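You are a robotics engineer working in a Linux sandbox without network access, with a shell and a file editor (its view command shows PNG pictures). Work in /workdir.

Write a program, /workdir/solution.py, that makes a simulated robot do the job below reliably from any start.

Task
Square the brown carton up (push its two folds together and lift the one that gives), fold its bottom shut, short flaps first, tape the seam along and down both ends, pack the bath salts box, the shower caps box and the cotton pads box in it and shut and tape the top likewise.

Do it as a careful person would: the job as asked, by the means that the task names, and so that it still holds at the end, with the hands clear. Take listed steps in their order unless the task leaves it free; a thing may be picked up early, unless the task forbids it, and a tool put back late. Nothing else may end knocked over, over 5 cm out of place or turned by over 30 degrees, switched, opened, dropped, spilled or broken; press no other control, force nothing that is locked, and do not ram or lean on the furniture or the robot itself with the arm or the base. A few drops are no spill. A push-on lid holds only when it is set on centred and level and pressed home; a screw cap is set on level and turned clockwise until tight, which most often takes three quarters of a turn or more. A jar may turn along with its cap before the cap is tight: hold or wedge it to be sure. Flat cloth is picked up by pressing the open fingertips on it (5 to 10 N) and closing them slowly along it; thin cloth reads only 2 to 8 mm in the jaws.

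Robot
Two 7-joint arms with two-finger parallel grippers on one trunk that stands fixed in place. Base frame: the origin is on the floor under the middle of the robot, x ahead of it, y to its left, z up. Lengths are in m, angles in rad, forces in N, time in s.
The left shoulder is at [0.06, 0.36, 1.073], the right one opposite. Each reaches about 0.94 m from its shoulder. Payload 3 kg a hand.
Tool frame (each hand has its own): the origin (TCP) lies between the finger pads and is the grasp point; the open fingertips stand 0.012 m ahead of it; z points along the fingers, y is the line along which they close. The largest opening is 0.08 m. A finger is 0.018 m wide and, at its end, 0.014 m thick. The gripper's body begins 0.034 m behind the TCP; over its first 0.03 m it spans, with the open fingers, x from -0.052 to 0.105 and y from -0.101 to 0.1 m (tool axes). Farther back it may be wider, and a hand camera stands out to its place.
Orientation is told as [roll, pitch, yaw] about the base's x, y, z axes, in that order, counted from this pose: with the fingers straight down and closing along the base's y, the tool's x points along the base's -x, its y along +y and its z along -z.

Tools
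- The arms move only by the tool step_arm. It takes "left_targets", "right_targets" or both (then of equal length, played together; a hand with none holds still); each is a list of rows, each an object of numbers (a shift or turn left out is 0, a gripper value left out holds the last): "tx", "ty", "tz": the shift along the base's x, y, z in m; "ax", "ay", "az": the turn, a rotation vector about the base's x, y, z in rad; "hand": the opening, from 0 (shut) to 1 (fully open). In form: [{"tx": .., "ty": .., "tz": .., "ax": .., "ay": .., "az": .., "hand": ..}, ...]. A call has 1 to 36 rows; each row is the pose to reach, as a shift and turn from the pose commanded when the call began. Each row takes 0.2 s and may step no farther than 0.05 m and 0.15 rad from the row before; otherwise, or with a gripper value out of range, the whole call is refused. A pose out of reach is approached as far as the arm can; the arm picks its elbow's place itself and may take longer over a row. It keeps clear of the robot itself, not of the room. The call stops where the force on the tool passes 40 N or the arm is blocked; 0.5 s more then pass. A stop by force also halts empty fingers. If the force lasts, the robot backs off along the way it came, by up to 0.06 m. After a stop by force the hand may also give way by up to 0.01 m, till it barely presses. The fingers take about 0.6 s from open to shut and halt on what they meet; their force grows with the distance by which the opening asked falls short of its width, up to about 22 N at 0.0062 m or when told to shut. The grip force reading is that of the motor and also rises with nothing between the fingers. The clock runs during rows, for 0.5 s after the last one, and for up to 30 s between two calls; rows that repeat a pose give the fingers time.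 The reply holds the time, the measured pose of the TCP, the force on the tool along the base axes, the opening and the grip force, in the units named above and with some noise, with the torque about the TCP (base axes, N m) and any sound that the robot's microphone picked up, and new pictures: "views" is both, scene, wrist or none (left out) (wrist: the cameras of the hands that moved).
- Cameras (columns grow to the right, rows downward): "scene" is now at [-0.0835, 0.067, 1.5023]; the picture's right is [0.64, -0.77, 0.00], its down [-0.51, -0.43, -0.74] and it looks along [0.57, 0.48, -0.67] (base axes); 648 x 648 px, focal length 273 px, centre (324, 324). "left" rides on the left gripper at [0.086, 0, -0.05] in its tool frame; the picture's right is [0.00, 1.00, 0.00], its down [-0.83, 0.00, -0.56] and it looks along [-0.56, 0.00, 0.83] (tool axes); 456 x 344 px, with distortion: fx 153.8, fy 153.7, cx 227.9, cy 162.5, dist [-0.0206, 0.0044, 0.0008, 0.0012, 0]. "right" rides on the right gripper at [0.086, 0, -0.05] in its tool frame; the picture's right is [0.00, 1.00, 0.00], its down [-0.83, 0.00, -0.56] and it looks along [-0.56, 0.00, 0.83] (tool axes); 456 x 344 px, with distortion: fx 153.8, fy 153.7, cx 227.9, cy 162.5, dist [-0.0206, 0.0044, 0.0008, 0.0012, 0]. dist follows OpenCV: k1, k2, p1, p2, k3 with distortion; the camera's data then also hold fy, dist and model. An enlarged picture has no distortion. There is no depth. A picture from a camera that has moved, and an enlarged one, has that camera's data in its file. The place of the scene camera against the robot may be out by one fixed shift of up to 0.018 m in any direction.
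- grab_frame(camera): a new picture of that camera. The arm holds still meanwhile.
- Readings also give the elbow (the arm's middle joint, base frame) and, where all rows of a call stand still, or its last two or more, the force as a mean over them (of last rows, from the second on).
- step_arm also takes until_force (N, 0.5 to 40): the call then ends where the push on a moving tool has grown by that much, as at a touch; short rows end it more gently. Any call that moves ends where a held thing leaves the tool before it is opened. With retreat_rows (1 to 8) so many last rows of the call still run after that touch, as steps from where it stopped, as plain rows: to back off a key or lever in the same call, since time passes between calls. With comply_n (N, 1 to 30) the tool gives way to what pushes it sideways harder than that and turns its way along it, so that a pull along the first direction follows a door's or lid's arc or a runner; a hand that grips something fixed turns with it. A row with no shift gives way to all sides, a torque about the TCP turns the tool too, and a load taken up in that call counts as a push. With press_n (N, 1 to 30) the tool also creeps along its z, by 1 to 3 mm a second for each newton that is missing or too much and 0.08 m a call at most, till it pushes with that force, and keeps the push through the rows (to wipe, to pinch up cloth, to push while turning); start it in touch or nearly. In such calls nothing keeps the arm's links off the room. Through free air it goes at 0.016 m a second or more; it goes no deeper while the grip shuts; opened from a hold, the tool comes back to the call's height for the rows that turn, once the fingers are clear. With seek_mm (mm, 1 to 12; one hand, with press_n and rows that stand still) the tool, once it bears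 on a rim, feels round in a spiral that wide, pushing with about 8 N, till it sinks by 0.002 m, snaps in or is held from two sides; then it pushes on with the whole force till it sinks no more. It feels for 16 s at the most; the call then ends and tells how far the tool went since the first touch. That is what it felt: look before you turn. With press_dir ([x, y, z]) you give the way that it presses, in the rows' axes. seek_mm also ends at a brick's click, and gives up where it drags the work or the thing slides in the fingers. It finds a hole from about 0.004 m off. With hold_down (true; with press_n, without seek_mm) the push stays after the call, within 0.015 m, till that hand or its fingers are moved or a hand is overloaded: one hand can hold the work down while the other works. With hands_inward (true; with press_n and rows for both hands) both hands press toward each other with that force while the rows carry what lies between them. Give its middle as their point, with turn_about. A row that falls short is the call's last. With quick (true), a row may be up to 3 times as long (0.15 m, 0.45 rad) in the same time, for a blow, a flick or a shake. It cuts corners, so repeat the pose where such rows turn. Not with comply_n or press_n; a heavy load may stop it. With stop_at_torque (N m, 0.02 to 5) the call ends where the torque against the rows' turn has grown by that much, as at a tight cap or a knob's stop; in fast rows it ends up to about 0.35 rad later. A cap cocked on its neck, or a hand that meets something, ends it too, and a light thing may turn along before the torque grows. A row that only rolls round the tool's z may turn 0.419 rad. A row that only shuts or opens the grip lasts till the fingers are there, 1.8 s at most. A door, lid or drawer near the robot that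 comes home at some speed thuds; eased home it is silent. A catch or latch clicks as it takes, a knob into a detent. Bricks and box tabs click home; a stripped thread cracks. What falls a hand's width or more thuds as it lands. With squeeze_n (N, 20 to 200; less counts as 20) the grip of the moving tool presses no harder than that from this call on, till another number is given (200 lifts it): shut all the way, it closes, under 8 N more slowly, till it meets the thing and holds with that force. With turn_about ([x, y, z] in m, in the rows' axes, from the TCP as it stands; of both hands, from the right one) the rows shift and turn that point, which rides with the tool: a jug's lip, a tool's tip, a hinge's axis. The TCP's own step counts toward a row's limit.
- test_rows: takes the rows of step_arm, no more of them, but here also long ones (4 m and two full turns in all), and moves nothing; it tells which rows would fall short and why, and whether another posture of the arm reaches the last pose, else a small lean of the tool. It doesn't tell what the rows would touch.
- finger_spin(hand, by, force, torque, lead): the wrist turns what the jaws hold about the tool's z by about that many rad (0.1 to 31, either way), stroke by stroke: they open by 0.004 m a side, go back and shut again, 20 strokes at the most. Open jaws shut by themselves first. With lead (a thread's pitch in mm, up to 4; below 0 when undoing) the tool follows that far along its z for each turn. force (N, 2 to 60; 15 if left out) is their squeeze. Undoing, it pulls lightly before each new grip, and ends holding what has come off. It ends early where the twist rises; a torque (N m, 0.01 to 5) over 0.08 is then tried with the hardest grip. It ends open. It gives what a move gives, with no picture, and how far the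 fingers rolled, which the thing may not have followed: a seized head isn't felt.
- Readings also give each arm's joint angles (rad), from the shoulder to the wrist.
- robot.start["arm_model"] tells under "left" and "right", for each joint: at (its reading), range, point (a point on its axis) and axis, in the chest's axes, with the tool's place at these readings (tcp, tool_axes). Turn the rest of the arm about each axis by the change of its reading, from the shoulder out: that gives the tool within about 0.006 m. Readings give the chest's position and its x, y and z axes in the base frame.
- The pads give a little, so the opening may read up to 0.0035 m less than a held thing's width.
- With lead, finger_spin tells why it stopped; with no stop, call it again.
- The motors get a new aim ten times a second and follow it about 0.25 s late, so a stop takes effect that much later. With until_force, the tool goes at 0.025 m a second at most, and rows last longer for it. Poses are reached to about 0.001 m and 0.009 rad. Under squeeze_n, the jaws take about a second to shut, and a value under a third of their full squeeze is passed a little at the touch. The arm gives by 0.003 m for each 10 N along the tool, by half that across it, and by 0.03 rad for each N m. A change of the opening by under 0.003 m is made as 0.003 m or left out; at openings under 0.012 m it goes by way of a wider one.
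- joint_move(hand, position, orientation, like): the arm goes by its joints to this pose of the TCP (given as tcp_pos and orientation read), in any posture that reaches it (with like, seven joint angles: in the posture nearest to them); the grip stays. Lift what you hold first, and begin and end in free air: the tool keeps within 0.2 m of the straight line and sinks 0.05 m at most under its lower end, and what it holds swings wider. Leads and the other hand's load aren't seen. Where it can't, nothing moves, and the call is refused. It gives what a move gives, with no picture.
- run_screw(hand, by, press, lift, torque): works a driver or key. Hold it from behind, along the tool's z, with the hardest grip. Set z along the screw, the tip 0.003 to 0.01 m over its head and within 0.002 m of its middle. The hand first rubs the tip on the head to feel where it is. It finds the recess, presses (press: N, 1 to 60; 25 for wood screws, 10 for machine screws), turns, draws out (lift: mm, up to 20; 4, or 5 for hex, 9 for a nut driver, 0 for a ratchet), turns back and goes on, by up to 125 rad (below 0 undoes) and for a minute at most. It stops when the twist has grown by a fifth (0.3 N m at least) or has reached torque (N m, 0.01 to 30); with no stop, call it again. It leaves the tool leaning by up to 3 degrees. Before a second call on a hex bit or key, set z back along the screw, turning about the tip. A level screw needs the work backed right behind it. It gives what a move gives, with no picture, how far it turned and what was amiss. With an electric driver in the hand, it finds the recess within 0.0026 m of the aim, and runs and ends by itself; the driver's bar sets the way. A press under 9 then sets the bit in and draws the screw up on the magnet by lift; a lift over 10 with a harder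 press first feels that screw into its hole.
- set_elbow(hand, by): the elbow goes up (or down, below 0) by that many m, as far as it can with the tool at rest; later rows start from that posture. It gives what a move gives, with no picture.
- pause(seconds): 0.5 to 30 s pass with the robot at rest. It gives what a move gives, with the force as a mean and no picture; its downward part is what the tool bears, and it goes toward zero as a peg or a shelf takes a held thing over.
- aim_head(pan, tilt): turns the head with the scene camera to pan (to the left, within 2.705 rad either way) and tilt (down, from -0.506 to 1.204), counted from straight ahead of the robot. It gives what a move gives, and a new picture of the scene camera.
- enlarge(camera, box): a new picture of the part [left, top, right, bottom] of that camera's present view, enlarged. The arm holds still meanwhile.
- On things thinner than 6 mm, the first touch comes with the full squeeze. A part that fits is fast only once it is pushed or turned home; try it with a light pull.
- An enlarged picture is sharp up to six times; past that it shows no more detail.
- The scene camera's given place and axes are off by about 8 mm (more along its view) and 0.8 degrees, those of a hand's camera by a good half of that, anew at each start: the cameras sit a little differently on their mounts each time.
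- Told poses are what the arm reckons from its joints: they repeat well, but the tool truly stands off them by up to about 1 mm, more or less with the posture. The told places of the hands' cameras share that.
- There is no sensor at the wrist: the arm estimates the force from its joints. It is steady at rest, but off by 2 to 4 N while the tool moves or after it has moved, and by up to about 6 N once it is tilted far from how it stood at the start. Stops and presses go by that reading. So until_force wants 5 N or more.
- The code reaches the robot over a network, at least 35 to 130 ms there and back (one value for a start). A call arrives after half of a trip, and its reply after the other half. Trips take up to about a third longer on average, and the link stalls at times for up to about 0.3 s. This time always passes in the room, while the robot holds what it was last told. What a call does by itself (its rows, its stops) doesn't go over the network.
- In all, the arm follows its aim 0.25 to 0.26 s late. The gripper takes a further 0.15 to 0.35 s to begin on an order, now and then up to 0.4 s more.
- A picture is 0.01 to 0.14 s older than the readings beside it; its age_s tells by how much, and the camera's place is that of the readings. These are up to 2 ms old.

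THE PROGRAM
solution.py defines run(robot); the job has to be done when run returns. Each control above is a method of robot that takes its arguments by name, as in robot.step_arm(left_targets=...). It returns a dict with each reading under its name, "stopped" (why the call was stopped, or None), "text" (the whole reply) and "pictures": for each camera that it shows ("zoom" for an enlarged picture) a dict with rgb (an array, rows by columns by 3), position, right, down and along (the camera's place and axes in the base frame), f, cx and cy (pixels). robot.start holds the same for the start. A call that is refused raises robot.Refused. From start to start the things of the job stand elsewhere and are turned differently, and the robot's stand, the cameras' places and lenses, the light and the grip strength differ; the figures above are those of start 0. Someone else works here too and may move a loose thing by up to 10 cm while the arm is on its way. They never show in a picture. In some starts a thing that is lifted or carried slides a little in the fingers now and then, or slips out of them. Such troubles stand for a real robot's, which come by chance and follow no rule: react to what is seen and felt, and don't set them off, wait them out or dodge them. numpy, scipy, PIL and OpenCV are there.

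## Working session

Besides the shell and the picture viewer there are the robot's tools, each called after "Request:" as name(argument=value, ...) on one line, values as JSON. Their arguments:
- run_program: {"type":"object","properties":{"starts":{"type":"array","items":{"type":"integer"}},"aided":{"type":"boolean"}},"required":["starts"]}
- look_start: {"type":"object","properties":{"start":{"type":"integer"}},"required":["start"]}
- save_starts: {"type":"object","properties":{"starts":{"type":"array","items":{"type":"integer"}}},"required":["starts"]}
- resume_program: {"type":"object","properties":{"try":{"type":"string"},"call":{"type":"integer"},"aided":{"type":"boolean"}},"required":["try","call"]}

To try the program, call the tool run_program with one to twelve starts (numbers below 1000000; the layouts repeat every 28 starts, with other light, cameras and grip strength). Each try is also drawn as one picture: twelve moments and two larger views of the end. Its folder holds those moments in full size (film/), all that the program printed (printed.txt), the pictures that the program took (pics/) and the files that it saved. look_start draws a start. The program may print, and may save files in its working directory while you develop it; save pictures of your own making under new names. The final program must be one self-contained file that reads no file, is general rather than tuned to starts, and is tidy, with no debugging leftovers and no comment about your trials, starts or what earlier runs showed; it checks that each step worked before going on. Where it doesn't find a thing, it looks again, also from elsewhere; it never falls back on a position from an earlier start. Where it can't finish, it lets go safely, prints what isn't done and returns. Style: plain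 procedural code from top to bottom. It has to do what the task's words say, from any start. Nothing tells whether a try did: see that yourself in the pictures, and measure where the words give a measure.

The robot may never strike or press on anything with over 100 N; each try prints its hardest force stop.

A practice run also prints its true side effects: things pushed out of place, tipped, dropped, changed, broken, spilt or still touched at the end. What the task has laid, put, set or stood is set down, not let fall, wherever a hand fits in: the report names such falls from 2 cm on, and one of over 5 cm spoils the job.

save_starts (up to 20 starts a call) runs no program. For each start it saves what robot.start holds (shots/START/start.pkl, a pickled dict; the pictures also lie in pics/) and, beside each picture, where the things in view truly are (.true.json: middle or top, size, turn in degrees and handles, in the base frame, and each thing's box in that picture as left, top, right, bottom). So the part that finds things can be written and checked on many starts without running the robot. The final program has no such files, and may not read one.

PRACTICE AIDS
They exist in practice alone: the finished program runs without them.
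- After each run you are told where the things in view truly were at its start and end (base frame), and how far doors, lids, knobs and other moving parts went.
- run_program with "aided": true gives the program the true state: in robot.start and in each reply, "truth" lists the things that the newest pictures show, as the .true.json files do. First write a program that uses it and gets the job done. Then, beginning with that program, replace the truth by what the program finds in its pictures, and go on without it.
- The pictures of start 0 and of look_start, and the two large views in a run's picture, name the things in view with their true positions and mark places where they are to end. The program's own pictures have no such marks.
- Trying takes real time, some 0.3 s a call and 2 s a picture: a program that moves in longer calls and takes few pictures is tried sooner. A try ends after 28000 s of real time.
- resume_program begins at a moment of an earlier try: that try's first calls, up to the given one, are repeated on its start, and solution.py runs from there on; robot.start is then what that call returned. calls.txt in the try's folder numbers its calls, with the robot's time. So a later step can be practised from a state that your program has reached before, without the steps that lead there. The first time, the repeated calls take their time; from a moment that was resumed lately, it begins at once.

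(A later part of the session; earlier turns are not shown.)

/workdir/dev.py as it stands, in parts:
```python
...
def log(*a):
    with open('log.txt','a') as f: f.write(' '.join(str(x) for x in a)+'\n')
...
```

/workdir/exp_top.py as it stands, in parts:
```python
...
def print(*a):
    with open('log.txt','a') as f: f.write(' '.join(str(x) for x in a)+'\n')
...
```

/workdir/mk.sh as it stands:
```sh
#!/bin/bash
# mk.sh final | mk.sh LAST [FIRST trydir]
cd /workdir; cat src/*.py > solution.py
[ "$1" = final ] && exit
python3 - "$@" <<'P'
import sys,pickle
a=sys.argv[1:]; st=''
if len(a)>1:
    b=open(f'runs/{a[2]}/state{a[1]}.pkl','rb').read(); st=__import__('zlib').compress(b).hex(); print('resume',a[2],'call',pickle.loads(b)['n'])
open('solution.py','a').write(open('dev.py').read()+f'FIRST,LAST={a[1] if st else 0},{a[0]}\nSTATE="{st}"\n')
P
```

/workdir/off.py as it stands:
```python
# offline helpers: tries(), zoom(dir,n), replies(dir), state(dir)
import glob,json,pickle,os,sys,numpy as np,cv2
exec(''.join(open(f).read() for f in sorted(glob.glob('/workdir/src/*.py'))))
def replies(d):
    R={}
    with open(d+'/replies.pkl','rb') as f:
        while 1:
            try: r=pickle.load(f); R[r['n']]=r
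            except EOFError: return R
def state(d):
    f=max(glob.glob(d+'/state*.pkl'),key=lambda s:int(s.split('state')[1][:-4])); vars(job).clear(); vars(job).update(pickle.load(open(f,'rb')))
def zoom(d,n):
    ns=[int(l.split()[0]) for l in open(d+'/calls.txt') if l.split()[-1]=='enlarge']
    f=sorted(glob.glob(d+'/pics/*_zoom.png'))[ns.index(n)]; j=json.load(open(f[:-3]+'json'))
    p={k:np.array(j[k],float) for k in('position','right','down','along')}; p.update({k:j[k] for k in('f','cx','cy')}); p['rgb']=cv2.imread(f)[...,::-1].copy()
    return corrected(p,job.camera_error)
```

View /tmp/m.png

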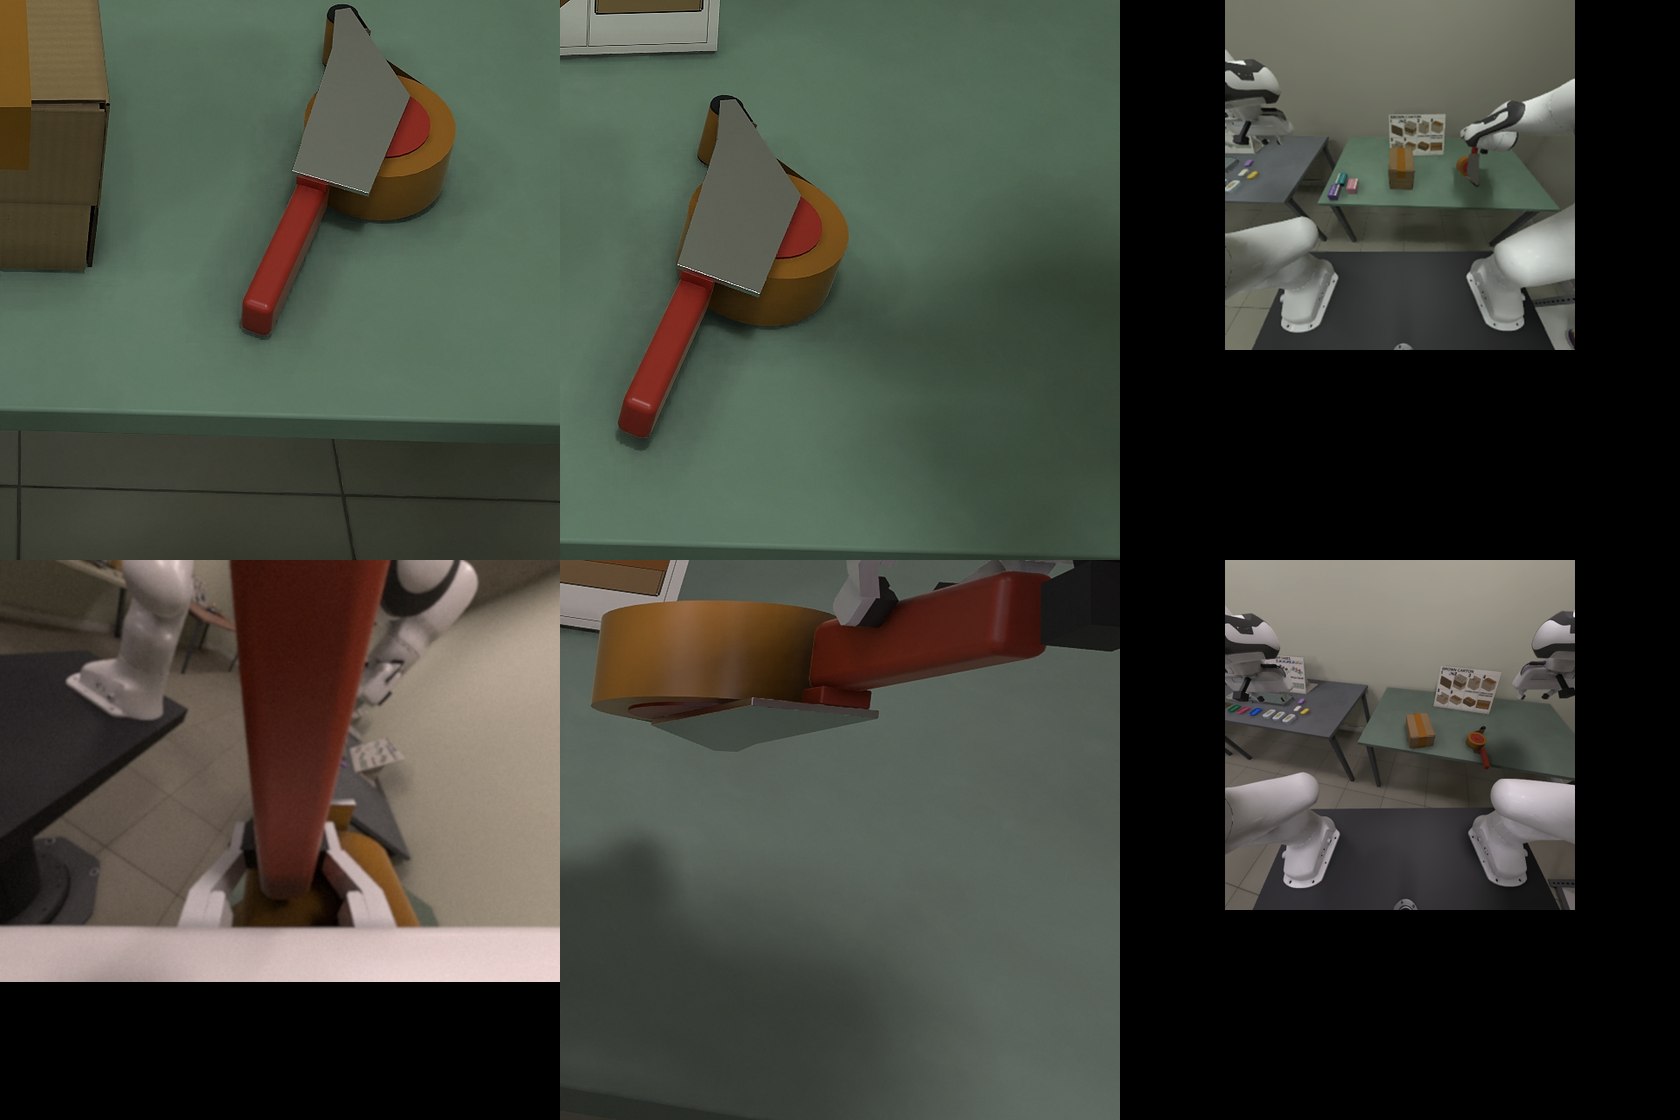

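```bash
cd /workdir; cat > peek.py <<'P'
import numpy as np
def run(robot):
    s=robot.start
    print('STOP',s.get('stopped'))
    print('\n'.join(l[:200] for l in s['text'].split('\n') if l.startswith(('right_','heard','time'))))
    r=robot.grab_frame(camera='scene')
    for t in r.get('truth',[]):
        if 'gun' in t['name']: print(t)
    robot.enlarge(camera='scene',box=[300,120,600,420])
    robot.grab_frame(camera='right')
P
cp peek.py solution.py
```

```text
(no output)
```

Request:
resume_program(try="087_start79", call=171, aided=true)

```text
start 79: the program ran to its end; ended at 354 s after 3 calls; force stops 1, the hardest at 40 N; side effects: none; picture: runs/089_start79/film.png
truly, at the start (base frame, m): brown carton middle [0.601, -0.017, 0.751], turned -2.0 degrees; bath salts box middle [0.731, 0.353, 0.774], turned -9.0 degrees; brown carton inside top [0.6, -0.06, 0.823], turned -2.0 degrees; shower caps box middle [0.628, 0.212, 0.765], turned -74.0 degrees; cotton pads box middle [0.75, 0.226, 0.776], turned 36.0 degrees; brown carton left bottom flap middle [0.564, -0.096, 0.757], turned to 0.0 degrees (shut 90.0, open 0.0); brown carton front bottom flap middle [0.599, -0.101, 0.751], turned to 0.0 degrees (shut 90.0, open 0.0); brown carton left wall middle [0.566, -0.016, 0.757], turned to 2.0 degrees (shut 90.0, open 0.0); brown carton back bottom flap middle [0.739, -0.105, 0.76], turned to 0.0 degrees (shut 90.0, open 0.0); brown carton left top flap middle [0.568, 0.064, 0.757], turned to 0.0 degrees (shut 90.0, open 0.0); brown carton front top flap middle [0.604, 0.066, 0.751], turned to 0.0 degrees (shut 90.0, open 0.0); brown carton back wall middle [0.741, -0.022, 0.76], turned to 178.0 degrees (shut 90.0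, open 0.0); brown carton back top flap middle [0.744, 0.062, 0.76], turned to 0.0 degrees (shut 90.0, open 0.0); red tape gun middle [0.76, -0.379, 0.778], turned -1.0 degrees
truly, at the end (base frame, m): brown carton middle [0.633, 0.061, 0.868], turned 180.0 degrees; bath salts box middle [0.731, 0.353, 0.774], turned -9.0 degrees; brown carton inside top [0.632, -0.011, 0.91], turned 180.0 degrees; shower caps box middle [0.495, 0.389, 0.765], turned -1.0 degrees; cotton pads box middle [0.499, 0.5, 0.776], turned -1.0 degrees; red tape gun middle [0.742, -0.392, 0.778], turned 21.0 degrees; brown carton back wall middle [0.628, -0.082, 0.868], turned to 91.6 degrees (shut 90.0, open 0.0); brown carton back top flap middle [0.628, -0.082, 0.784], turned to 1.2 degrees (shut 90.0, open 0.0); brown carton back bottom flap middle [0.628, -0.047, 0.916], turned to 90.4 degrees (shut 90.0, open 0.0); brown carton left wall middle [0.737, -0.012, 0.868], turned to 88.4 degrees (shut 90.0, open 0.0); brown carton left top flap middle [0.737, -0.012, 0.788], turned to 0.4 degrees (shut 90.0, open 0.0); brown carton left bottom flap middle [0.702, -0.01, 0.91], turned to 94.7 degrees (shut 90.0, open 0.0); brown carton front bottom flap middle [0.633, 0.025, 0.916], turned to 90.5 degrees (shut 90.0, open 0.0); brown carton right bottom flap middle [0.559, -0.011, 0.911], turned to 93.0 degrees (shut 90.0, open 0.0); brown carton right wall middle [0.524, -0.01, 0.868], turned to 88.4 degrees (shut 90.0, open 0.0); brown carton right top flap middle [0.524, -0.01, 0.788], turned to -0.1 degrees (shut 90.0, open 0.0)
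truly, parts that move: brown carton left bottom flap turns from 90 (shut) to 0 (open) degrees: 0 at the start, 0 to 156.8 on the way, 94.7 at the end; brown carton front bottom flap turns from 90 (shut) to 0 (open) degrees: 0 at the start, -0.1 to 90.5 on the way, 90.5 at the end; brown carton left wall turns from 90 (shut) to 0 (open) degrees: 2 at the start, 2 to 133.4 on the way, 88.4 at the end; brown carton back bottom flap turns from 90 (shut) to 0 (open) degrees: 0 at the start, 0 to 90.5 on the way, 90.4 at the end; brown carton left top flap turns from 90 (shut) to 0 (open) degrees: 0 at the start, 0 to 0.4 on the way, 0.4 at the end; brown carton front top flap turns from 90 (shut) to 0 (open) degrees: 0 at the start, 0 to 1.4 on the way, 1.4 at the end; brown carton back wall turns from 90 (shut) to 0 (open) degrees: 178 at the start, 46.6 to 178 on the way, 91.6 at the end; brown carton back top flap turns from 90 (shut) to 0 (open) degrees: 0 at the start, 0 to 2.5 on the way, 1.2 at the end
STOP stopped in row 18 (right hand): the force on the tool passed its limit at 40 N (the readings are from after the stop); the commanded pose is now the measured one
time_s: 353.2
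right_tcp_pos: [0.7251, -0.3915, 0.8499]
right_orientation: [0.0, -0.005, -0.007]
right_force: [0.4, 1.5, -0.1]
right_wrist_torque: [-0.14, -0.04, 0.0]
right_opening: 0.0123
right_finger_force: 0.0
right_joint angles: [0.079, 0.639, -0.141, 1.751, 0.122, 0.756, -0.115]
right_elbow: [0.3139, -0.351, 1.2782]
{'name': 'red tape gun', 'centre': [0.742, -0.392, 0.778], 'size': [0.307, 0.125, 0.058], 'yaw': 21.0, 'tilt': 0, 'foot_top_z': [0.749, 0.807], 'handles': [[0.661, -0.442, 0.778]]}
```

Request:
resume_program(try="087_start80", call=212, aided=true)

```text
start 80: the program ran to its end; ended at 408 s after 3 calls; force stops 1, the hardest at 40 N; side effects: tape gun is still touched; picture: runs/090_start80/film.png
truly, at the start (base frame, m): brown carton middle [0.614, -0.174, 0.742], turned -54.0 degrees; bath salts box middle [0.587, 0.235, 0.765], turned 30.0 degrees; brown carton inside top [0.58, -0.199, 0.814], turned -54.0 degrees; shower caps box middle [0.744, 0.204, 0.756], turned -137.0 degrees; cotton pads box middle [0.637, 0.118, 0.767], turned -79.0 degrees; brown carton front bottom flap middle [0.546, -0.223, 0.742], turned to 0.0 degrees (shut 90.0, open 0.0); brown carton left bottom flap middle [0.529, -0.192, 0.748], turned to 0.0 degrees (shut 90.0, open 0.0); brown carton back bottom flap middle [0.628, -0.337, 0.751], turned to 0.0 degrees (shut 90.0, open 0.0); brown carton left wall middle [0.594, -0.146, 0.748], turned to 2.0 degrees (shut 90.0, open 0.0); brown carton back wall middle [0.696, -0.288, 0.751], turned to 178.0 degrees (shut 90.0, open 0.0); brown carton left top flap middle [0.659, -0.099, 0.748], turned to 0.0 degrees (shut 90.0, open 0.0); brown carton front top flap middle [0.682, -0.125, 0.742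], turned to 0.0 degrees (shut 90.0, open 0.0); brown carton back top flap middle [0.764, -0.239, 0.751], turned to 0.0 degrees (shut 90.0, open 0.0); red tape gun middle [0.709, -0.539, 0.769], turned 7.0 degrees
truly, at the end (base frame, m): brown carton middle [0.632, -0.071, 0.859], turned 0.0 degrees; bath salts box middle [0.49, 0.4, 0.765], turned 0.0 degrees; brown carton inside top [0.631, 0.001, 0.901], turned 0.0 degrees; shower caps box middle [0.599, 0.39, 0.756], turned -180.0 degrees; cotton pads box middle [0.535, 0.3, 0.767], turned 0.0 degrees; red tape gun middle [0.401, -0.47, 0.772], turned -177.0 degrees; brown carton front top flap middle [0.632, -0.07, 0.775], turned to 0.9 degrees (shut 90.0, open 0.0)
truly, parts that move: brown carton front bottom flap turns from 90 (shut) to 0 (open) degrees: 0 at the start, -0.2 to 90.4 on the way, 90.4 at the end; brown carton left bottom flap turns from 90 (shut) to 0 (open) degrees: 0 at the start, 0 to 154.7 on the way, 93.4 at the end; brown carton back bottom flap turns from 90 (shut) to 0 (open) degrees: 0 at the start, 0 to 90.5 on the way, 90.5 at the end; brown carton left wall turns from 90 (shut) to 0 (open) degrees: 2 at the start, 2 to 133 on the way, 87.2 at the end; brown carton back wall turns from 90 (shut) to 0 (open) degrees: 178 at the start, 47 to 178 on the way, 92.8 at the end; brown carton left top flap turns from 90 (shut) to 0 (open) degrees: 0 at the start, 0 to 0.4 on the way, 0.4 at the end; brown carton front top flap turns from 90 (shut) to 0 (open) degrees: 0 at the start, 0 to 2.3 on the way, 0.9 at the end; brown carton back top flap turns from 90 (shut) to 0 (open) degrees: 0 at the start, 0 to 1.9 on the way, 1.9 at the end
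STOP None
time_s: 407.5
right_tcp_pos: [0.5147, -0.4811, 0.8163]
right_orientation: [-0.002, -0.084, 0.054]
right_force: [-3.4, 0.6, -1.0]
right_wrist_torque: [0.1, -0.26, -0.11]
right_opening: 0.022
right_finger_force: 20.7
right_joint angles: [0.168, 0.307, -0.36, 2.519, 0.464, 0.279, -0.67]
right_elbow: [0.2319, -0.3599, 1.3509]
{'name': 'red tape gun', 'centre': [0.401, -0.47, 0.772], 'size': [0.307, 0.125, 0.058], 'yaw': -177.0, 'tilt': 155, 'foot_top_z': [0.68, 0.864], 'handles': [[0.486, -0.483, 0.812]]}
```

Request:
resume_program(try="087_start88", call=359, aided=true)

```text
start 88: the program ran to its end; ended at 752 s after 3 calls; force stops 0; side effects: tape gun is still touched; picture: runs/091_start88/film.png
truly, at the start (base frame, m): brown carton middle [0.675, -0.336, 0.748], turned -115.0 degrees; bath salts box middle [0.608, -0.108, 0.771], turned -98.0 degrees; brown carton inside top [0.637, -0.318, 0.82], turned -115.0 degrees; shower caps box middle [0.728, -0.003, 0.762], turned 4.0 degrees; cotton pads box middle [0.849, -0.218, 0.773], turned 169.0 degrees; brown carton back bottom flap middle [0.539, -0.427, 0.757], turned to 0.0 degrees (shut 90.0, open 0.0); brown carton back wall middle [0.615, -0.463, 0.757], turned to 178.0 degrees (shut 90.0, open 0.0); brown carton front bottom flap middle [0.599, -0.3, 0.748], turned to 0.0 degrees (shut 90.0, open 0.0); brown carton left bottom flap middle [0.617, -0.27, 0.754], turned to 0.0 degrees (shut 90.0, open 0.0); brown carton left wall middle [0.69, -0.304, 0.754], turned to 2.0 degrees (shut 90.0, open 0.0); brown carton back top flap middle [0.691, -0.498, 0.757], turned to 0.0 degrees (shut 90.0, open 0.0); brown carton front top flap middle [0.75, -0.372,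 0.748], turned to 0.0 degrees (shut 90.0, open 0.0); brown carton left top flap middle [0.762, -0.338, 0.754], turned to 0.0 degrees (shut 90.0, open 0.0); red tape gun middle [0.611, -0.705, 0.775], turned -10.0 degrees
truly, at the end (base frame, m): brown carton middle [0.614, -0.039, 0.796], turned 5.0 degrees; bath salts box middle [0.675, -0.107, 0.779], turned 4.0 degrees; brown carton inside top [0.62, -0.11, 0.754], turned 5.0 degrees; shower caps box middle [0.672, -0.098, 0.819], turned 5.0 degrees; cotton pads box middle [0.576, -0.117, 0.78], turned 6.0 degrees; red tape gun middle [0.655, -0.711, 0.776], turned -10.0 degrees; brown carton front top flap middle [0.617, -0.074, 0.844], turned to 90.3 degrees (shut 90.0, open 0.0)
truly, parts that move: brown carton back bottom flap turns from 90 (shut) to 0 (open) degrees: 0 at the start, 0 to 90.5 on the way, 90 at the end; brown carton back wall turns from 90 (shut) to 0 (open) degrees: 178 at the start, 47.2 to 178 on the way, 91.9 at the end; brown carton front bottom flap turns from 90 (shut) to 0 (open) degrees: 0 at the start, 0 to 90.5 on the way, 90 at the end; brown carton left bottom flap turns from 90 (shut) to 0 (open) degrees: 0 at the start, 0 to 154.4 on the way, 89.7 at the end; brown carton left wall turns from 90 (shut) to 0 (open) degrees: 2 at the start, 2 to 132.8 on the way, 88.1 at the end; brown carton back top flap turns from 90 (shut) to 0 (open) degrees: 0 at the start, -88.4 to 90.3 on the way, 90.3 at the end; brown carton front top flap turns from 90 (shut) to 0 (open) degrees: 0 at the start, -88.7 to 90.3 on the way, 90.3 at the end; brown carton left top flap turns from 90 (shut) to 0 (open) degrees: 0 at the start, 0 to 116.4 on the way, 90 at the end
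STOP stopped in row 3 (right hand): the held thing left the tool; the commanded pose is now the measured one
time_s: 752.0
right_tcp_pos: [0.5788, -0.7145, 0.7949]
right_orientation: [-0.002, -0.021, -0.183]
right_force: [-1.7, 1.1, -3.8]
right_wrist_torque: [-0.08, 0.34, -0.07]
right_opening: 0.022
right_finger_force: 24.6
right_joint angles: [-0.48, 0.651, -0.12, 1.911, 0.148, 0.567, -0.515]
right_elbow: [0.2829, -0.487, 1.275]
{'name': 'red tape gun', 'centre': [0.655, -0.711, 0.776], 'size': [0.307, 0.125, 0.058], 'yaw': -10.0, 'tilt': 0, 'foot_top_z': [0.746, 0.807], 'handles': [[0.56, -0.711, 0.777]]}
```

Request:
resume_program(try="087_start80", call=211, aided=true)

```text
start 80: the program ran to its end; ended at 400 s after 3 calls; force stops 1, the hardest at 40 N; side effects: tape gun is still touched; picture: runs/092_start80/film.png
truly, at the start (base frame, m): brown carton middle [0.614, -0.174, 0.742], turned -54.0 degrees; bath salts box middle [0.587, 0.235, 0.765], turned 30.0 degrees; brown carton inside top [0.58, -0.199, 0.814], turned -54.0 degrees; shower caps box middle [0.744, 0.204, 0.756], turned -137.0 degrees; cotton pads box middle [0.637, 0.118, 0.767], turned -79.0 degrees; brown carton front bottom flap middle [0.546, -0.223, 0.742], turned to 0.0 degrees (shut 90.0, open 0.0); brown carton left bottom flap middle [0.529, -0.192, 0.748], turned to 0.0 degrees (shut 90.0, open 0.0); brown carton back bottom flap middle [0.628, -0.337, 0.751], turned to 0.0 degrees (shut 90.0, open 0.0); brown carton left wall middle [0.594, -0.146, 0.748], turned to 2.0 degrees (shut 90.0, open 0.0); brown carton back wall middle [0.696, -0.288, 0.751], turned to 178.0 degrees (shut 90.0, open 0.0); brown carton left top flap middle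 [0.659, -0.099, 0.748], turned to 0.0 degrees (shut 90.0, open 0.0); brown carton front top flap middle [0.682, -0.125, 0.742], turned to 0.0 degrees (shut 90.0, open 0.0); brown carton back top flap middle [0.764, -0.239, 0.751], turned to 0.0 degrees (shut 90.0, open 0.0); red tape gun middle [0.709, -0.539, 0.769], turned 7.0 degrees
truly, at the end (base frame, m): brown carton middle [0.632, -0.071, 0.859], turned 0.0 degrees; bath salts box middle [0.49, 0.4, 0.765], turned 0.0 degrees; brown carton inside top [0.631, 0.001, 0.901], turned 0.0 degrees; shower caps box middle [0.599, 0.39, 0.756], turned -180.0 degrees; cotton pads box middle [0.535, 0.3, 0.767], turned 0.0 degrees; red tape gun middle [0.575, -0.383, 0.946], turned -179.0 degrees; brown carton front bottom flap middle [0.631, -0.035, 0.907], turned to 90.4 degrees (shut 90.0, open 0.0); brown carton front top flap middle [0.632, -0.07, 0.775], turned to 0.9 degrees (shut 90.0, open 0.0); brown carton left bottom flap middle [0.563, -0.001, 0.901], turned to 93.4 degrees (shut 90.0, open 0.0)
truly, parts that move: brown carton front bottom flap turns from 90 (shut) to 0 (open) degrees: 0 at the start, -0.2 to 90.4 on the way, 90.4 at the end; brown carton left bottom flap turns from 90 (shut) to 0 (open) degrees: 0 at the start, 0 to 154.7 on the way, 93.4 at the end; brown carton back bottom flap turns from 90 (shut) to 0 (open) degrees: 0 at the start, 0 to 90.5 on the way, 90.5 at the end; brown carton left wall turns from 90 (shut) to 0 (open) degrees: 2 at the start, 2 to 133 on the way, 87.2 at the end; brown carton back wall turns from 90 (shut) to 0 (open) degrees: 178 at the start, 47 to 178 on the way, 92.8 at the end; brown carton left top flap turns from 90 (shut) to 0 (open) degrees: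 0 at the start, 0 to 0.4 on the way, 0.4 at the end; brown carton front top flap turns from 90 (shut) to 0 (open) degrees: 0 at the start, 0 to 2.3 on the way, 0.9 at the end; brown carton back top flap turns from 90 (shut) to 0 (open) degrees: 0 at the start, 0 to 1.9 on the way, 1.9 at the end
STOP None
time_s: 399.7
right_tcp_pos: [0.6371, -0.3999, 1.0489]
right_orientation: [-0.005, -0.651, 0.005]
right_force: [0.2, 1.2, -4.1]
right_wrist_torque: [-0.29, -0.46, -0.25]
right_opening: 0.022
right_finger_force: 20.4
right_joint angles: [0.262, -0.054, -0.311, 2.463, 0.176, 0.082, -0.229]
right_elbow: [0.1259, -0.3679, 1.3929]
{'name': 'red tape gun', 'centre': [0.575, -0.383, 0.946], 'size': [0.307, 0.125, 0.058], 'yaw': -179.0, 'tilt': 117, 'foot_top_z': [0.796, 1.096], 'handles': [[0.618, -0.4, 1.029]]}
```

```bash
cd /workdir; cat gun.py; grep -l lay_out runs/*/trace.txt; for d in $(grep -l lay_out runs/*/trace.txt | tail -3); do echo $d; grep lay_out $d | sed -E 's/L\(.*R\(/R(/; s/ w.*//'; done
```

```text
from off import *
d='runs/'+sys.argv[1]; R=replies(d); T={int(l.split()[0]):l.split() for l in open(d+'/trace.txt')}
for n in sorted(T)[:int(sys.argv[2])]:
    t=R[n]['truth'].get('red tape gun'); print(n,T[n][1],*T[n][5:8],*([t['centre'],t['yaw'],t['tilt']] if t else []))
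runs/061_start37/trace.txt
runs/062_start11/trace.txt
runs/064_start11/trace.txt
runs/066_start29/trace.txt
runs/076_start67/trace.txt
runs/083_start69/trace.txt
runs/085_start67/trace.txt
runs/076_start67/trace.txt
212 lay_out_gun:1116 R(669,-467,1059) f(-3,0,-1) o48.1/0
219 lay_out_gun:1119 R(674,-466,1048) f(-1,-1,-1) o17.7/0
220 lay_out_gun:1121 R(627,-491,1056) f(0,-2,2) o0.0/0
221 lay_out_gun:1121 R(622,-493,1056) f(0,1,0) o0.0/0
237 lay_out_gun:1116 R(718,-486,1059) f(-3,-1,1) o48.1/0
241 lay_out_gun:1121 R(622,-493,1056) f(0,-1,0) o48.1/0
257 lay_out_gun:1116 R(727,-489,1059) f(-2,0,1) o48.1/0
261 lay_out_gun:1121 R(622,-493,1057) f(2,-2,-1) o48.1/0
285 lay_out_gun:1116 R(676,-476,1059) f(-1,0,1) o48.1/0
292 lay_out_gun:1119 R(677,-477,1059) f(-2,-1,0) o8.1/0
293 lay_out_gun:1121 R(622,-493,1057) f(0,-1,-1) o0.0/29
runs/083_start69/trace.txt
139 lay_out_gun:1124 R(763,-511,1053) f(-1,-2,-4) o47.8/0
146 lay_out_gun:1127 R(762,-511,1052) f(1,-2,-7) o22.1/18
147 lay_out_gun:1129 R(638,-400,1049) f(0,0,-8) o22.1/18
148 lay_out_gun:1131 R(530,-470,822) f(0,0,-3) o22.1/18
149 lay_out_gun:1131 R(663,-596,787) f(-1,-2,-2) o22.1/18
150 lay_out_gun:1132 R(664,-597,775) f(-3,-2,2) o21.8/17
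155 lay_out_gun:1124 R(768,-506,1052) f(2,0,-3) o48.0/0
162 lay_out_gun:1127 R(768,-507,1051) f(1,-2,-7) o22.1/18
163 lay_out_gun:1129 R(637,-399,1049) f(0,0,-6) o22.1/17
164 lay_out_gun:1131 R(530,-470,822) f(-1,-2,-4) o22.1/18
165 lay_out_gun:1131 R(663,-596,786) f(-2,-1,-2) o22.1/18
166 lay_out_gun:1132 R(664,-597,775) f(-1,-3,3) o21.8/18
171 lay_out_gun:1124 R(770,-508,1053) f(-1,-1,-2) o48.0/0
178 lay_out_gun:1127 R(770,-507,1053) f(-1,-2,-7) o22.1/18
179 lay_out_gun:1129 R(638,-400,1050) f(-1,-2,-7) o22.1/18
180 lay_out_gun:1131 R(530,-471,822) f(-1,-1,-4) o22.1/18
181 lay_out_gun:1131 R(663,-597,786) f(-1,-2,-2) o22.1/18
182 lay_out_gun:1132 R(663,-598,776) f(-2,-3,4) o22.1/18
187 lay_out_gun:1124 R(769,-507,1052) f(1,-1,-3) o48.0/0
194 lay_out_gun:1127 R(769,-506,1052) f(-2,-1,-8) o22.1/18
195 lay_out_gun:1129 R(638,-400,1049) f(0,0,-8) o22.1/19
196 lay_out_gun:1131 R(531,-470,822) f(-1,0,-4) o22.1/18
197 lay_out_gun:1131 R(664,-596,787) f(0,0,-5) o21.8/18
198 lay_out_gun:1132 R(664,-597,776) f(-4,-3,4) o21.8/18
203 lay_out_gun:1124 R(775,-508,1053) f(0,-2,-3) o48.0/0
210 lay_out_gun:1127 R(775,-508,1052) f(0,0,-8) o22.1/18
211 lay_out_gun:1129 R(637,-400,1049) f(0,0,-7) o22.1/18
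212 lay_out_gun:1131 R(529,-470,822) f(-1,-2,-3) o22.1/18
213 lay_out_gun:1131 R(662,-596,787) f(-4,-2,-3) o22.1/18
214 lay_out_gun:1132 R(663,-598,775) f(-2,-2,3) o22.1/18
runs/085_start67/trace.txt
173 lay_out_gun:1135 R(502,-509,1059) f(-2,0,0) o47.8/0
180 lay_out_gun:1138 R(502,-509,1059) f(-2,-1,-6) o22.1/19
181 lay_out_gun:1140 R(622,-493,1056) f(-2,0,-5) o22.1/19
182 lay_out_gun:1142 R(449,-573,829) f(-1,0,-1) o22.1/19
183 lay_out_gun:1142 R(463,-760,794) f(-2,1,-1) o22.1/19
184 lay_out_gun:1143 R(464,-761,782) f(-3,-1,4) o22.1/19
```

```bash
cd /workdir; grep -H "tape g.*tilt" runs/0[6-8]*/log.txt | sed 's/runs.//; s/.log.txt//' | awk '{print}' | grep -v "083_" | head -50; ./mk.sh final
```

```text
060_start39:172 tape g (980,-766) 35 q0.70 err(501,-373) 55.8 z-314.8 tilt21
061_start37:154 tape g (667,-215) -19 q0.96 err(1,3) -0.1 z12.8 tilt176
062_start11:333 tape g (613,-451) -125 q0.86 err(1,-2) 0.0 z12.9 tilt176
064_start11:333 tape g (678,-464) -131 q0.85 err(1,-2) -0.9 z12.9 tilt176
066_start29:418 tape g (781,-293) -91 q0.89 err(3,0) -0.6 z14.3 tilt175
066_start29:426 tape g (669,-361) -97 q0.94 err(4,-2) -3.7 z0.3 tilt180
071_start47:199 tape g (899,216) 86 q0.63 err(88,160) 35.5 z63.9 tilt90
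076_start67:203 tape g (803,-235) -165 q0.79 err(9,40) 13.0 z22.9 tilt19
076_start67:236 tape g (718,-486) -134 q0.85 err(0,-1) -1.2 z13.9 tilt175
076_start67:256 tape g (727,-490) -135 q0.84 err(3,-2) -0.0 z11.9 tilt176
076_start67:276 tape g (735,-495) -136 q0.86 err(2,-2) -0.4 z13.9 tilt174
076_start67:284 tape g (676,-477) -137 q0.84 err(0,-1) -0.4 z12.9 tilt176
085_start67:172 tape g (502,-508) 85 q0.88 err(-2,1) -0.3 z12.9 tilt176
```

```bash
cd /workdir; cat runs/0[4-8]*/log.txt | grep -E "^   \[" | sed -E 's/^   \[[0-9]+\] //; s/[0-9.-]+/N/g; s/heard: [a-z, ]+( \/ )?//' | cut -c1-130 | sort | uniq -c | sort -rn | head -20; cat src/f_pack.py
```

```text
   1380 
    228 touch
     58 stopped in row N (right hand): the force on the tool passed its limit at N N
     40 stopped in row N (left hand): the held thing left the tool
     37 left hand out of reach, approached as far as the arm can: row N
     17 right hand out of reach, approached as far as the arm can: row N
     15 stopped in row N (right hand): the held thing left the tool
      7 right hand out of reach, approached as far as the arm can: row N (row N: the arm is stretched; short by N m and N rad)
      5 stopped in row N (left hand): the force on the tool passed its limit at N N
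      4 right hand out of reach, approached as far as the arm can: row N (row N: joint N, N at its end (N is at the shoulder); short by N 
      3 stopped in row N (right hand): the force on the tool changed by as much as was asked
      3 left hand out of reach, approached as far as the arm can: row N (row N: the arm is stretched; short by N m and N rad)
      3 SLID
      2 stopped in row N (left hand): the force on the tool changed by as much as was asked
      1 the right wrist leant on something, up to N N / stopped in row N (right hand): the arm was blocked
      1 the left forearm leant on something, up to N N / 
      1 right hand out of reach, approached as far as the arm can: row N (row N: the arm would meet the other arm; short by N m and N rad)
      1 right hand out of reach, approached as far as the arm can: row N (row N: joint N at its end (N is at the shoulder); short by N m a
# ---------------------------------------------------------------- packing

def turn_over():
    """Take the carton by its long walls, roll it end over end and set it down on its bottom."""
    half, droop = SHORT / 2 - 0.003, 12
    start, aloft, end = raised(job.carton, 0.102), raised(lengthwise(), 0.16), raised(lengthwise(), 0.066)
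    move_both([clamp(raised(start, 0.12), 0.16, -180, -droop), clamp(raised(start, 0.03), 0.095, -180, -droop)], jaws=1)
    move_both([clamp(start, 0.09, -180, -droop), clamp(start, half, -180, -droop)], step=0.006)
    move_both([clamp(aloft, half, roll, droop * cos(roll)) for roll in range(-180, 1, 15)], step=0.015)
    move_both([clamp(raised(end, 0.03), half, 0, droop)], step=0.015)
    move_both([clamp(end, half, 0, droop)], step=0.004, until_force=8)
    move_both([clamp(raised(end, 0.005), 0.09, 0, droop), clamp(raised(end, 0.14), 0.14, 0, droop)], step=0.02)
    stand_aside()
    job.carton = find_carton(lengthwise(), "top")[0]


def spread_long_flaps():
    """Bend the top's long flaps outward, where the hand can press them down as it reaches in."""
    def hands(out, z):
        return [job.carton @ tips(0, side * out, RIM["top"] + z, -90 * side, 25) for side in (1, -1)]

    move_both([hands(0.09, 0.13), hands(0.06, 0.1)], jaws=1)
    move_both([hands(0.046, 0.075), hands(0.046, 0.055)], step=0.02)
    move_both([hands(0.072 + 0.055 * sin(angle) - 0.01 * cos(angle), 0.055 * cos(angle) + 0.006 * sin(angle))
               for angle in range(0, 91, 10)], step=0.012)
    call("pause", seconds=1)
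    move_both([hands(0.13, 0.1)], step=0.02)
    stand_aside()


def raise_long_flaps():
    """Bend the top's spread long flaps back up."""
    def hands(angle):
        return [at_long_flap("top", hand, angle, np.clip(8 - angle, 15, 55), 0.047) for hand in SIDE]

    for _ in range(4):
        job.carton, _, long = find_carton(job.carton, "top", long=-45)
        if min(long) > -15:
            return
        lowest = max(-90, min(long) - 17)
        ready = [outward(hand, pose, 0.06, 0.04) for hand, pose in zip(SIDE, hands(lowest))]
        move_both([[raised(pose, 0.04) for pose in ready], ready, hands(lowest)], jaws=1)
        move_both([hands(angle) for angle in np.linspace(lowest, 14, 7)], step=0.012)
        move_both([hands(-35)], step=0.02)
        stand_aside()
    raise Trouble("the long flaps do not stand up again")


def place_inside(name, end, height):
    """Where in the carton the left hand's camera sees a box at a height, or None."""
    point, fullness = spot_colour(name, (*BOXES[name][:2], 2 * height), "left")
    place = apply(inverse(end), point)[:2]
    return place if fullness > 0.15 and np.all(np.abs(place) < (LONG / 2, SHORT / 2)) else None


def get_ready_for(name):
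    """See to it that a box lies clear of the carton and that the long flaps are spread."""
    for _ in range(6):
        job.carton, _, long = find_carton(job.carton, "top", long=-25)
        job.boxes[name] = box = find_box(name, job.boxes[name])
        ahead, left, _ = apply(inverse(job.carton), box[:3, 3])
        place = parking_place(job.carton, others(name), 0.09, (ahead, left))
        if left < 0.24 and stretch("left", box[:3, 3]) < REACH + 0.01 and place is not None:
            if left < 0.158:
                raise_long_flaps()
            drag_clear("left", box[:3, 3] + BOXES[name][2] * Z, place)
            job.boxes[name] = None
        elif max(long) > -25:
            spread_long_flaps()
        else:
            return
    raise Trouble(f"the {name} and the carton are not ready for packing")


def put_in(name, yaw, depth, height, place=(0.051, 0)):
    """Set a box into the far (yaw 0) or near (yaw -180) end, and tell where it then lies.

    It is held `depth` down its sides, and the fingertips go down to `height`, as far as the hand fits in.
    """
    offset = 0.01
    for _ in range(8):
        get_ready_for(name)
        end, seen = job.carton @ turn(Z, yaw), None
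        beside = job.carton @ tips(0, 0.2, 0.22, yaw / 2)
        above, inside = (end @ shift(*place) @ tips(-offset, 0, z) for z in (0.22, height))
        with suppress(Slipped):
            if pick_box(name, depth, offset):
                move([raised(job.aim["left"], 0.06), beside, above], step=0.03)
                move(raised(inside, 0.05), step=0.015)
                move(inside, step=0.006)
        if (inverse(job.carton) @ measured("left"))[1, 3] < 0.15:
            set_jaws("left", (BOXES[name][1] + 0.012) / JAWS)
            move([above, above], step=0.02)
            seen = place_inside(name, end, height)
            move(beside)
        stand_aside(["left"])
        if seen is not None:
            del job.boxes[name]
            return seen
    raise Trouble(f"the {name} cannot be put in")


def pack():
    """Stack two boxes in the far end and set the tallest into the near end."""
    first = put_in("bath salts box", 0, 0.011, 0.056)
    put_in("shower caps box", 0, 0.016, 0.076, np.clip(first + (0.01, 0), (0.02, -0.018), (0.051, 0.018)))
    put_in("cotton pads box", -180, 0.014, 0.056)
    raise_long_flaps()
```

```bash
cd /workdir; python3 - <<'P'
import glob,re
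for f in sorted(glob.glob('runs/0[4-8]*/log.txt')):
    d=f[:-8]
    try: T={l.split()[0]:l for l in open(d+'/trace.txt')}
    except: continue
    for l in open(f):
        m=re.match(r'   \[(\d+)\].*\((\w+) hand\): the held thing left',l)
        if m and m[1] in T:
            t=T[m[1]]; o=re.findall(r' o([\d.]+/-?\d+)',t); p=re.findall(r'[LR](\([^)]*\))',t)
            k=m[2]=='right'
            print(d[5:].replace('_start','/'),t.split()[1].split(':')[0][:8],m[2][0],o[k],p[k] if k else '',end=' | ')
        if 'leant' in l: print('\nLEANT',d,l[:100])
P
```

```text
049/23 park_box l 36.2/0  | 049/9 put_in l 29.6/0  | 
LEANT runs/050_start0    [17] the right wrist leant on something, up to 37 N / stopped in row 2 (right hand): the arm was 
050/2 park_box l 33.0/0  | 050/2 park_box l 43.3/0  | 050/2 park_box l 8.8/0  | 050/9 put_in l 21.1/0  | 
LEANT runs/056_start0    [352] the left forearm leant on something, up to 6 N / heard: rip, rip


LEANT runs/056_start0    [353] right hand out of reach, approached as far as the arm can: row 14 (row 14: joint 2, 6 at it
056/10 put_gun_ r 1.7/0 (621,-480,883) | 056/13 put_gun_ r 0.0/27 (752,-541,806) | 056/20 park_box l 26.0/0  | 058/11 lay_stri r 0.0/31 (637,-358,1047) | 059/35 put_in l 40.2/0  | 059/36 put_in l 32.8/0  | 059/37 lay_stri r 0.0/33 (642,-132,1024) | 059/39 lay_stri r 6.3/0 (647,-378,990) | 066/29 put_in l 3.4/0  | 066/29 lay_stri r 4.2/0 (561,-531,831) | 066/29 lay_stri r 0.0/17 (538,-587,823) | 066/29 put_gun_ r 3.6/0 (559,-223,1088) | 066/30 park_box l 34.4/0  | 066/30 pick_box l 47.4/0  | 066/30 park_box l 10.5/0  | 066/30 park_box l 33.5/0  | 066/35 pick_box l 42.2/0  | 066/35 put_in l 43.5/0  | 066/37 park_box l 40.9/0  | 066/39 pick_box l 40.9/0  | 066/41 put_gun_ r 0.0/21 (732,-516,836) | 067/35 withdraw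 l 67.7/0  | 070/0 put_in l 0.0/7  | 070/35 park_box l 24.0/0  | 070/44 park_box l 35.7/0  | 070/44 park_box l 27.6/0  | 070/47 park_box l 22.3/0  | 075/52 put_in l 37.1/0  | 075/61 park_box l 46.0/0  | 075/63 put_gun_ r 0.0/19 (619,-329,887) | 075/63 put_in l 31.3/0  | 076/67 put_gun_ r 0.0/30 (549,-311,1168) | 076/67 lay_out_ r 17.7/0 (674,-466,1048) | 076/67 lay_out_ r 8.1/0 (677,-477,1059) | 076/68 lay_stri r 0.0/19 (674,-245,982) | 076/68 put_in l 47.5/0  | 076/70 park_box l 36.7/0  | 076/72 park_box l 39.1/0  | 076/72 park_box l 39.1/0  | 076/72 park_box l 37.3/0  | 076/72 put_in l 38.6/0  | 076/74 park_box l 0.0/14  | 076/74 park_box l 18.9/0  | 076/74 park_box l 24.8/0  | 076/78 put_in l 21.5/0  | 077/75 exp l 52.8/0  | 078/75 sj l 50.6/18  | 088/79 pick_box l 50.4/0  | 088/80 put_gun_ r 0.0/16 (569,-238,1121) | 
```

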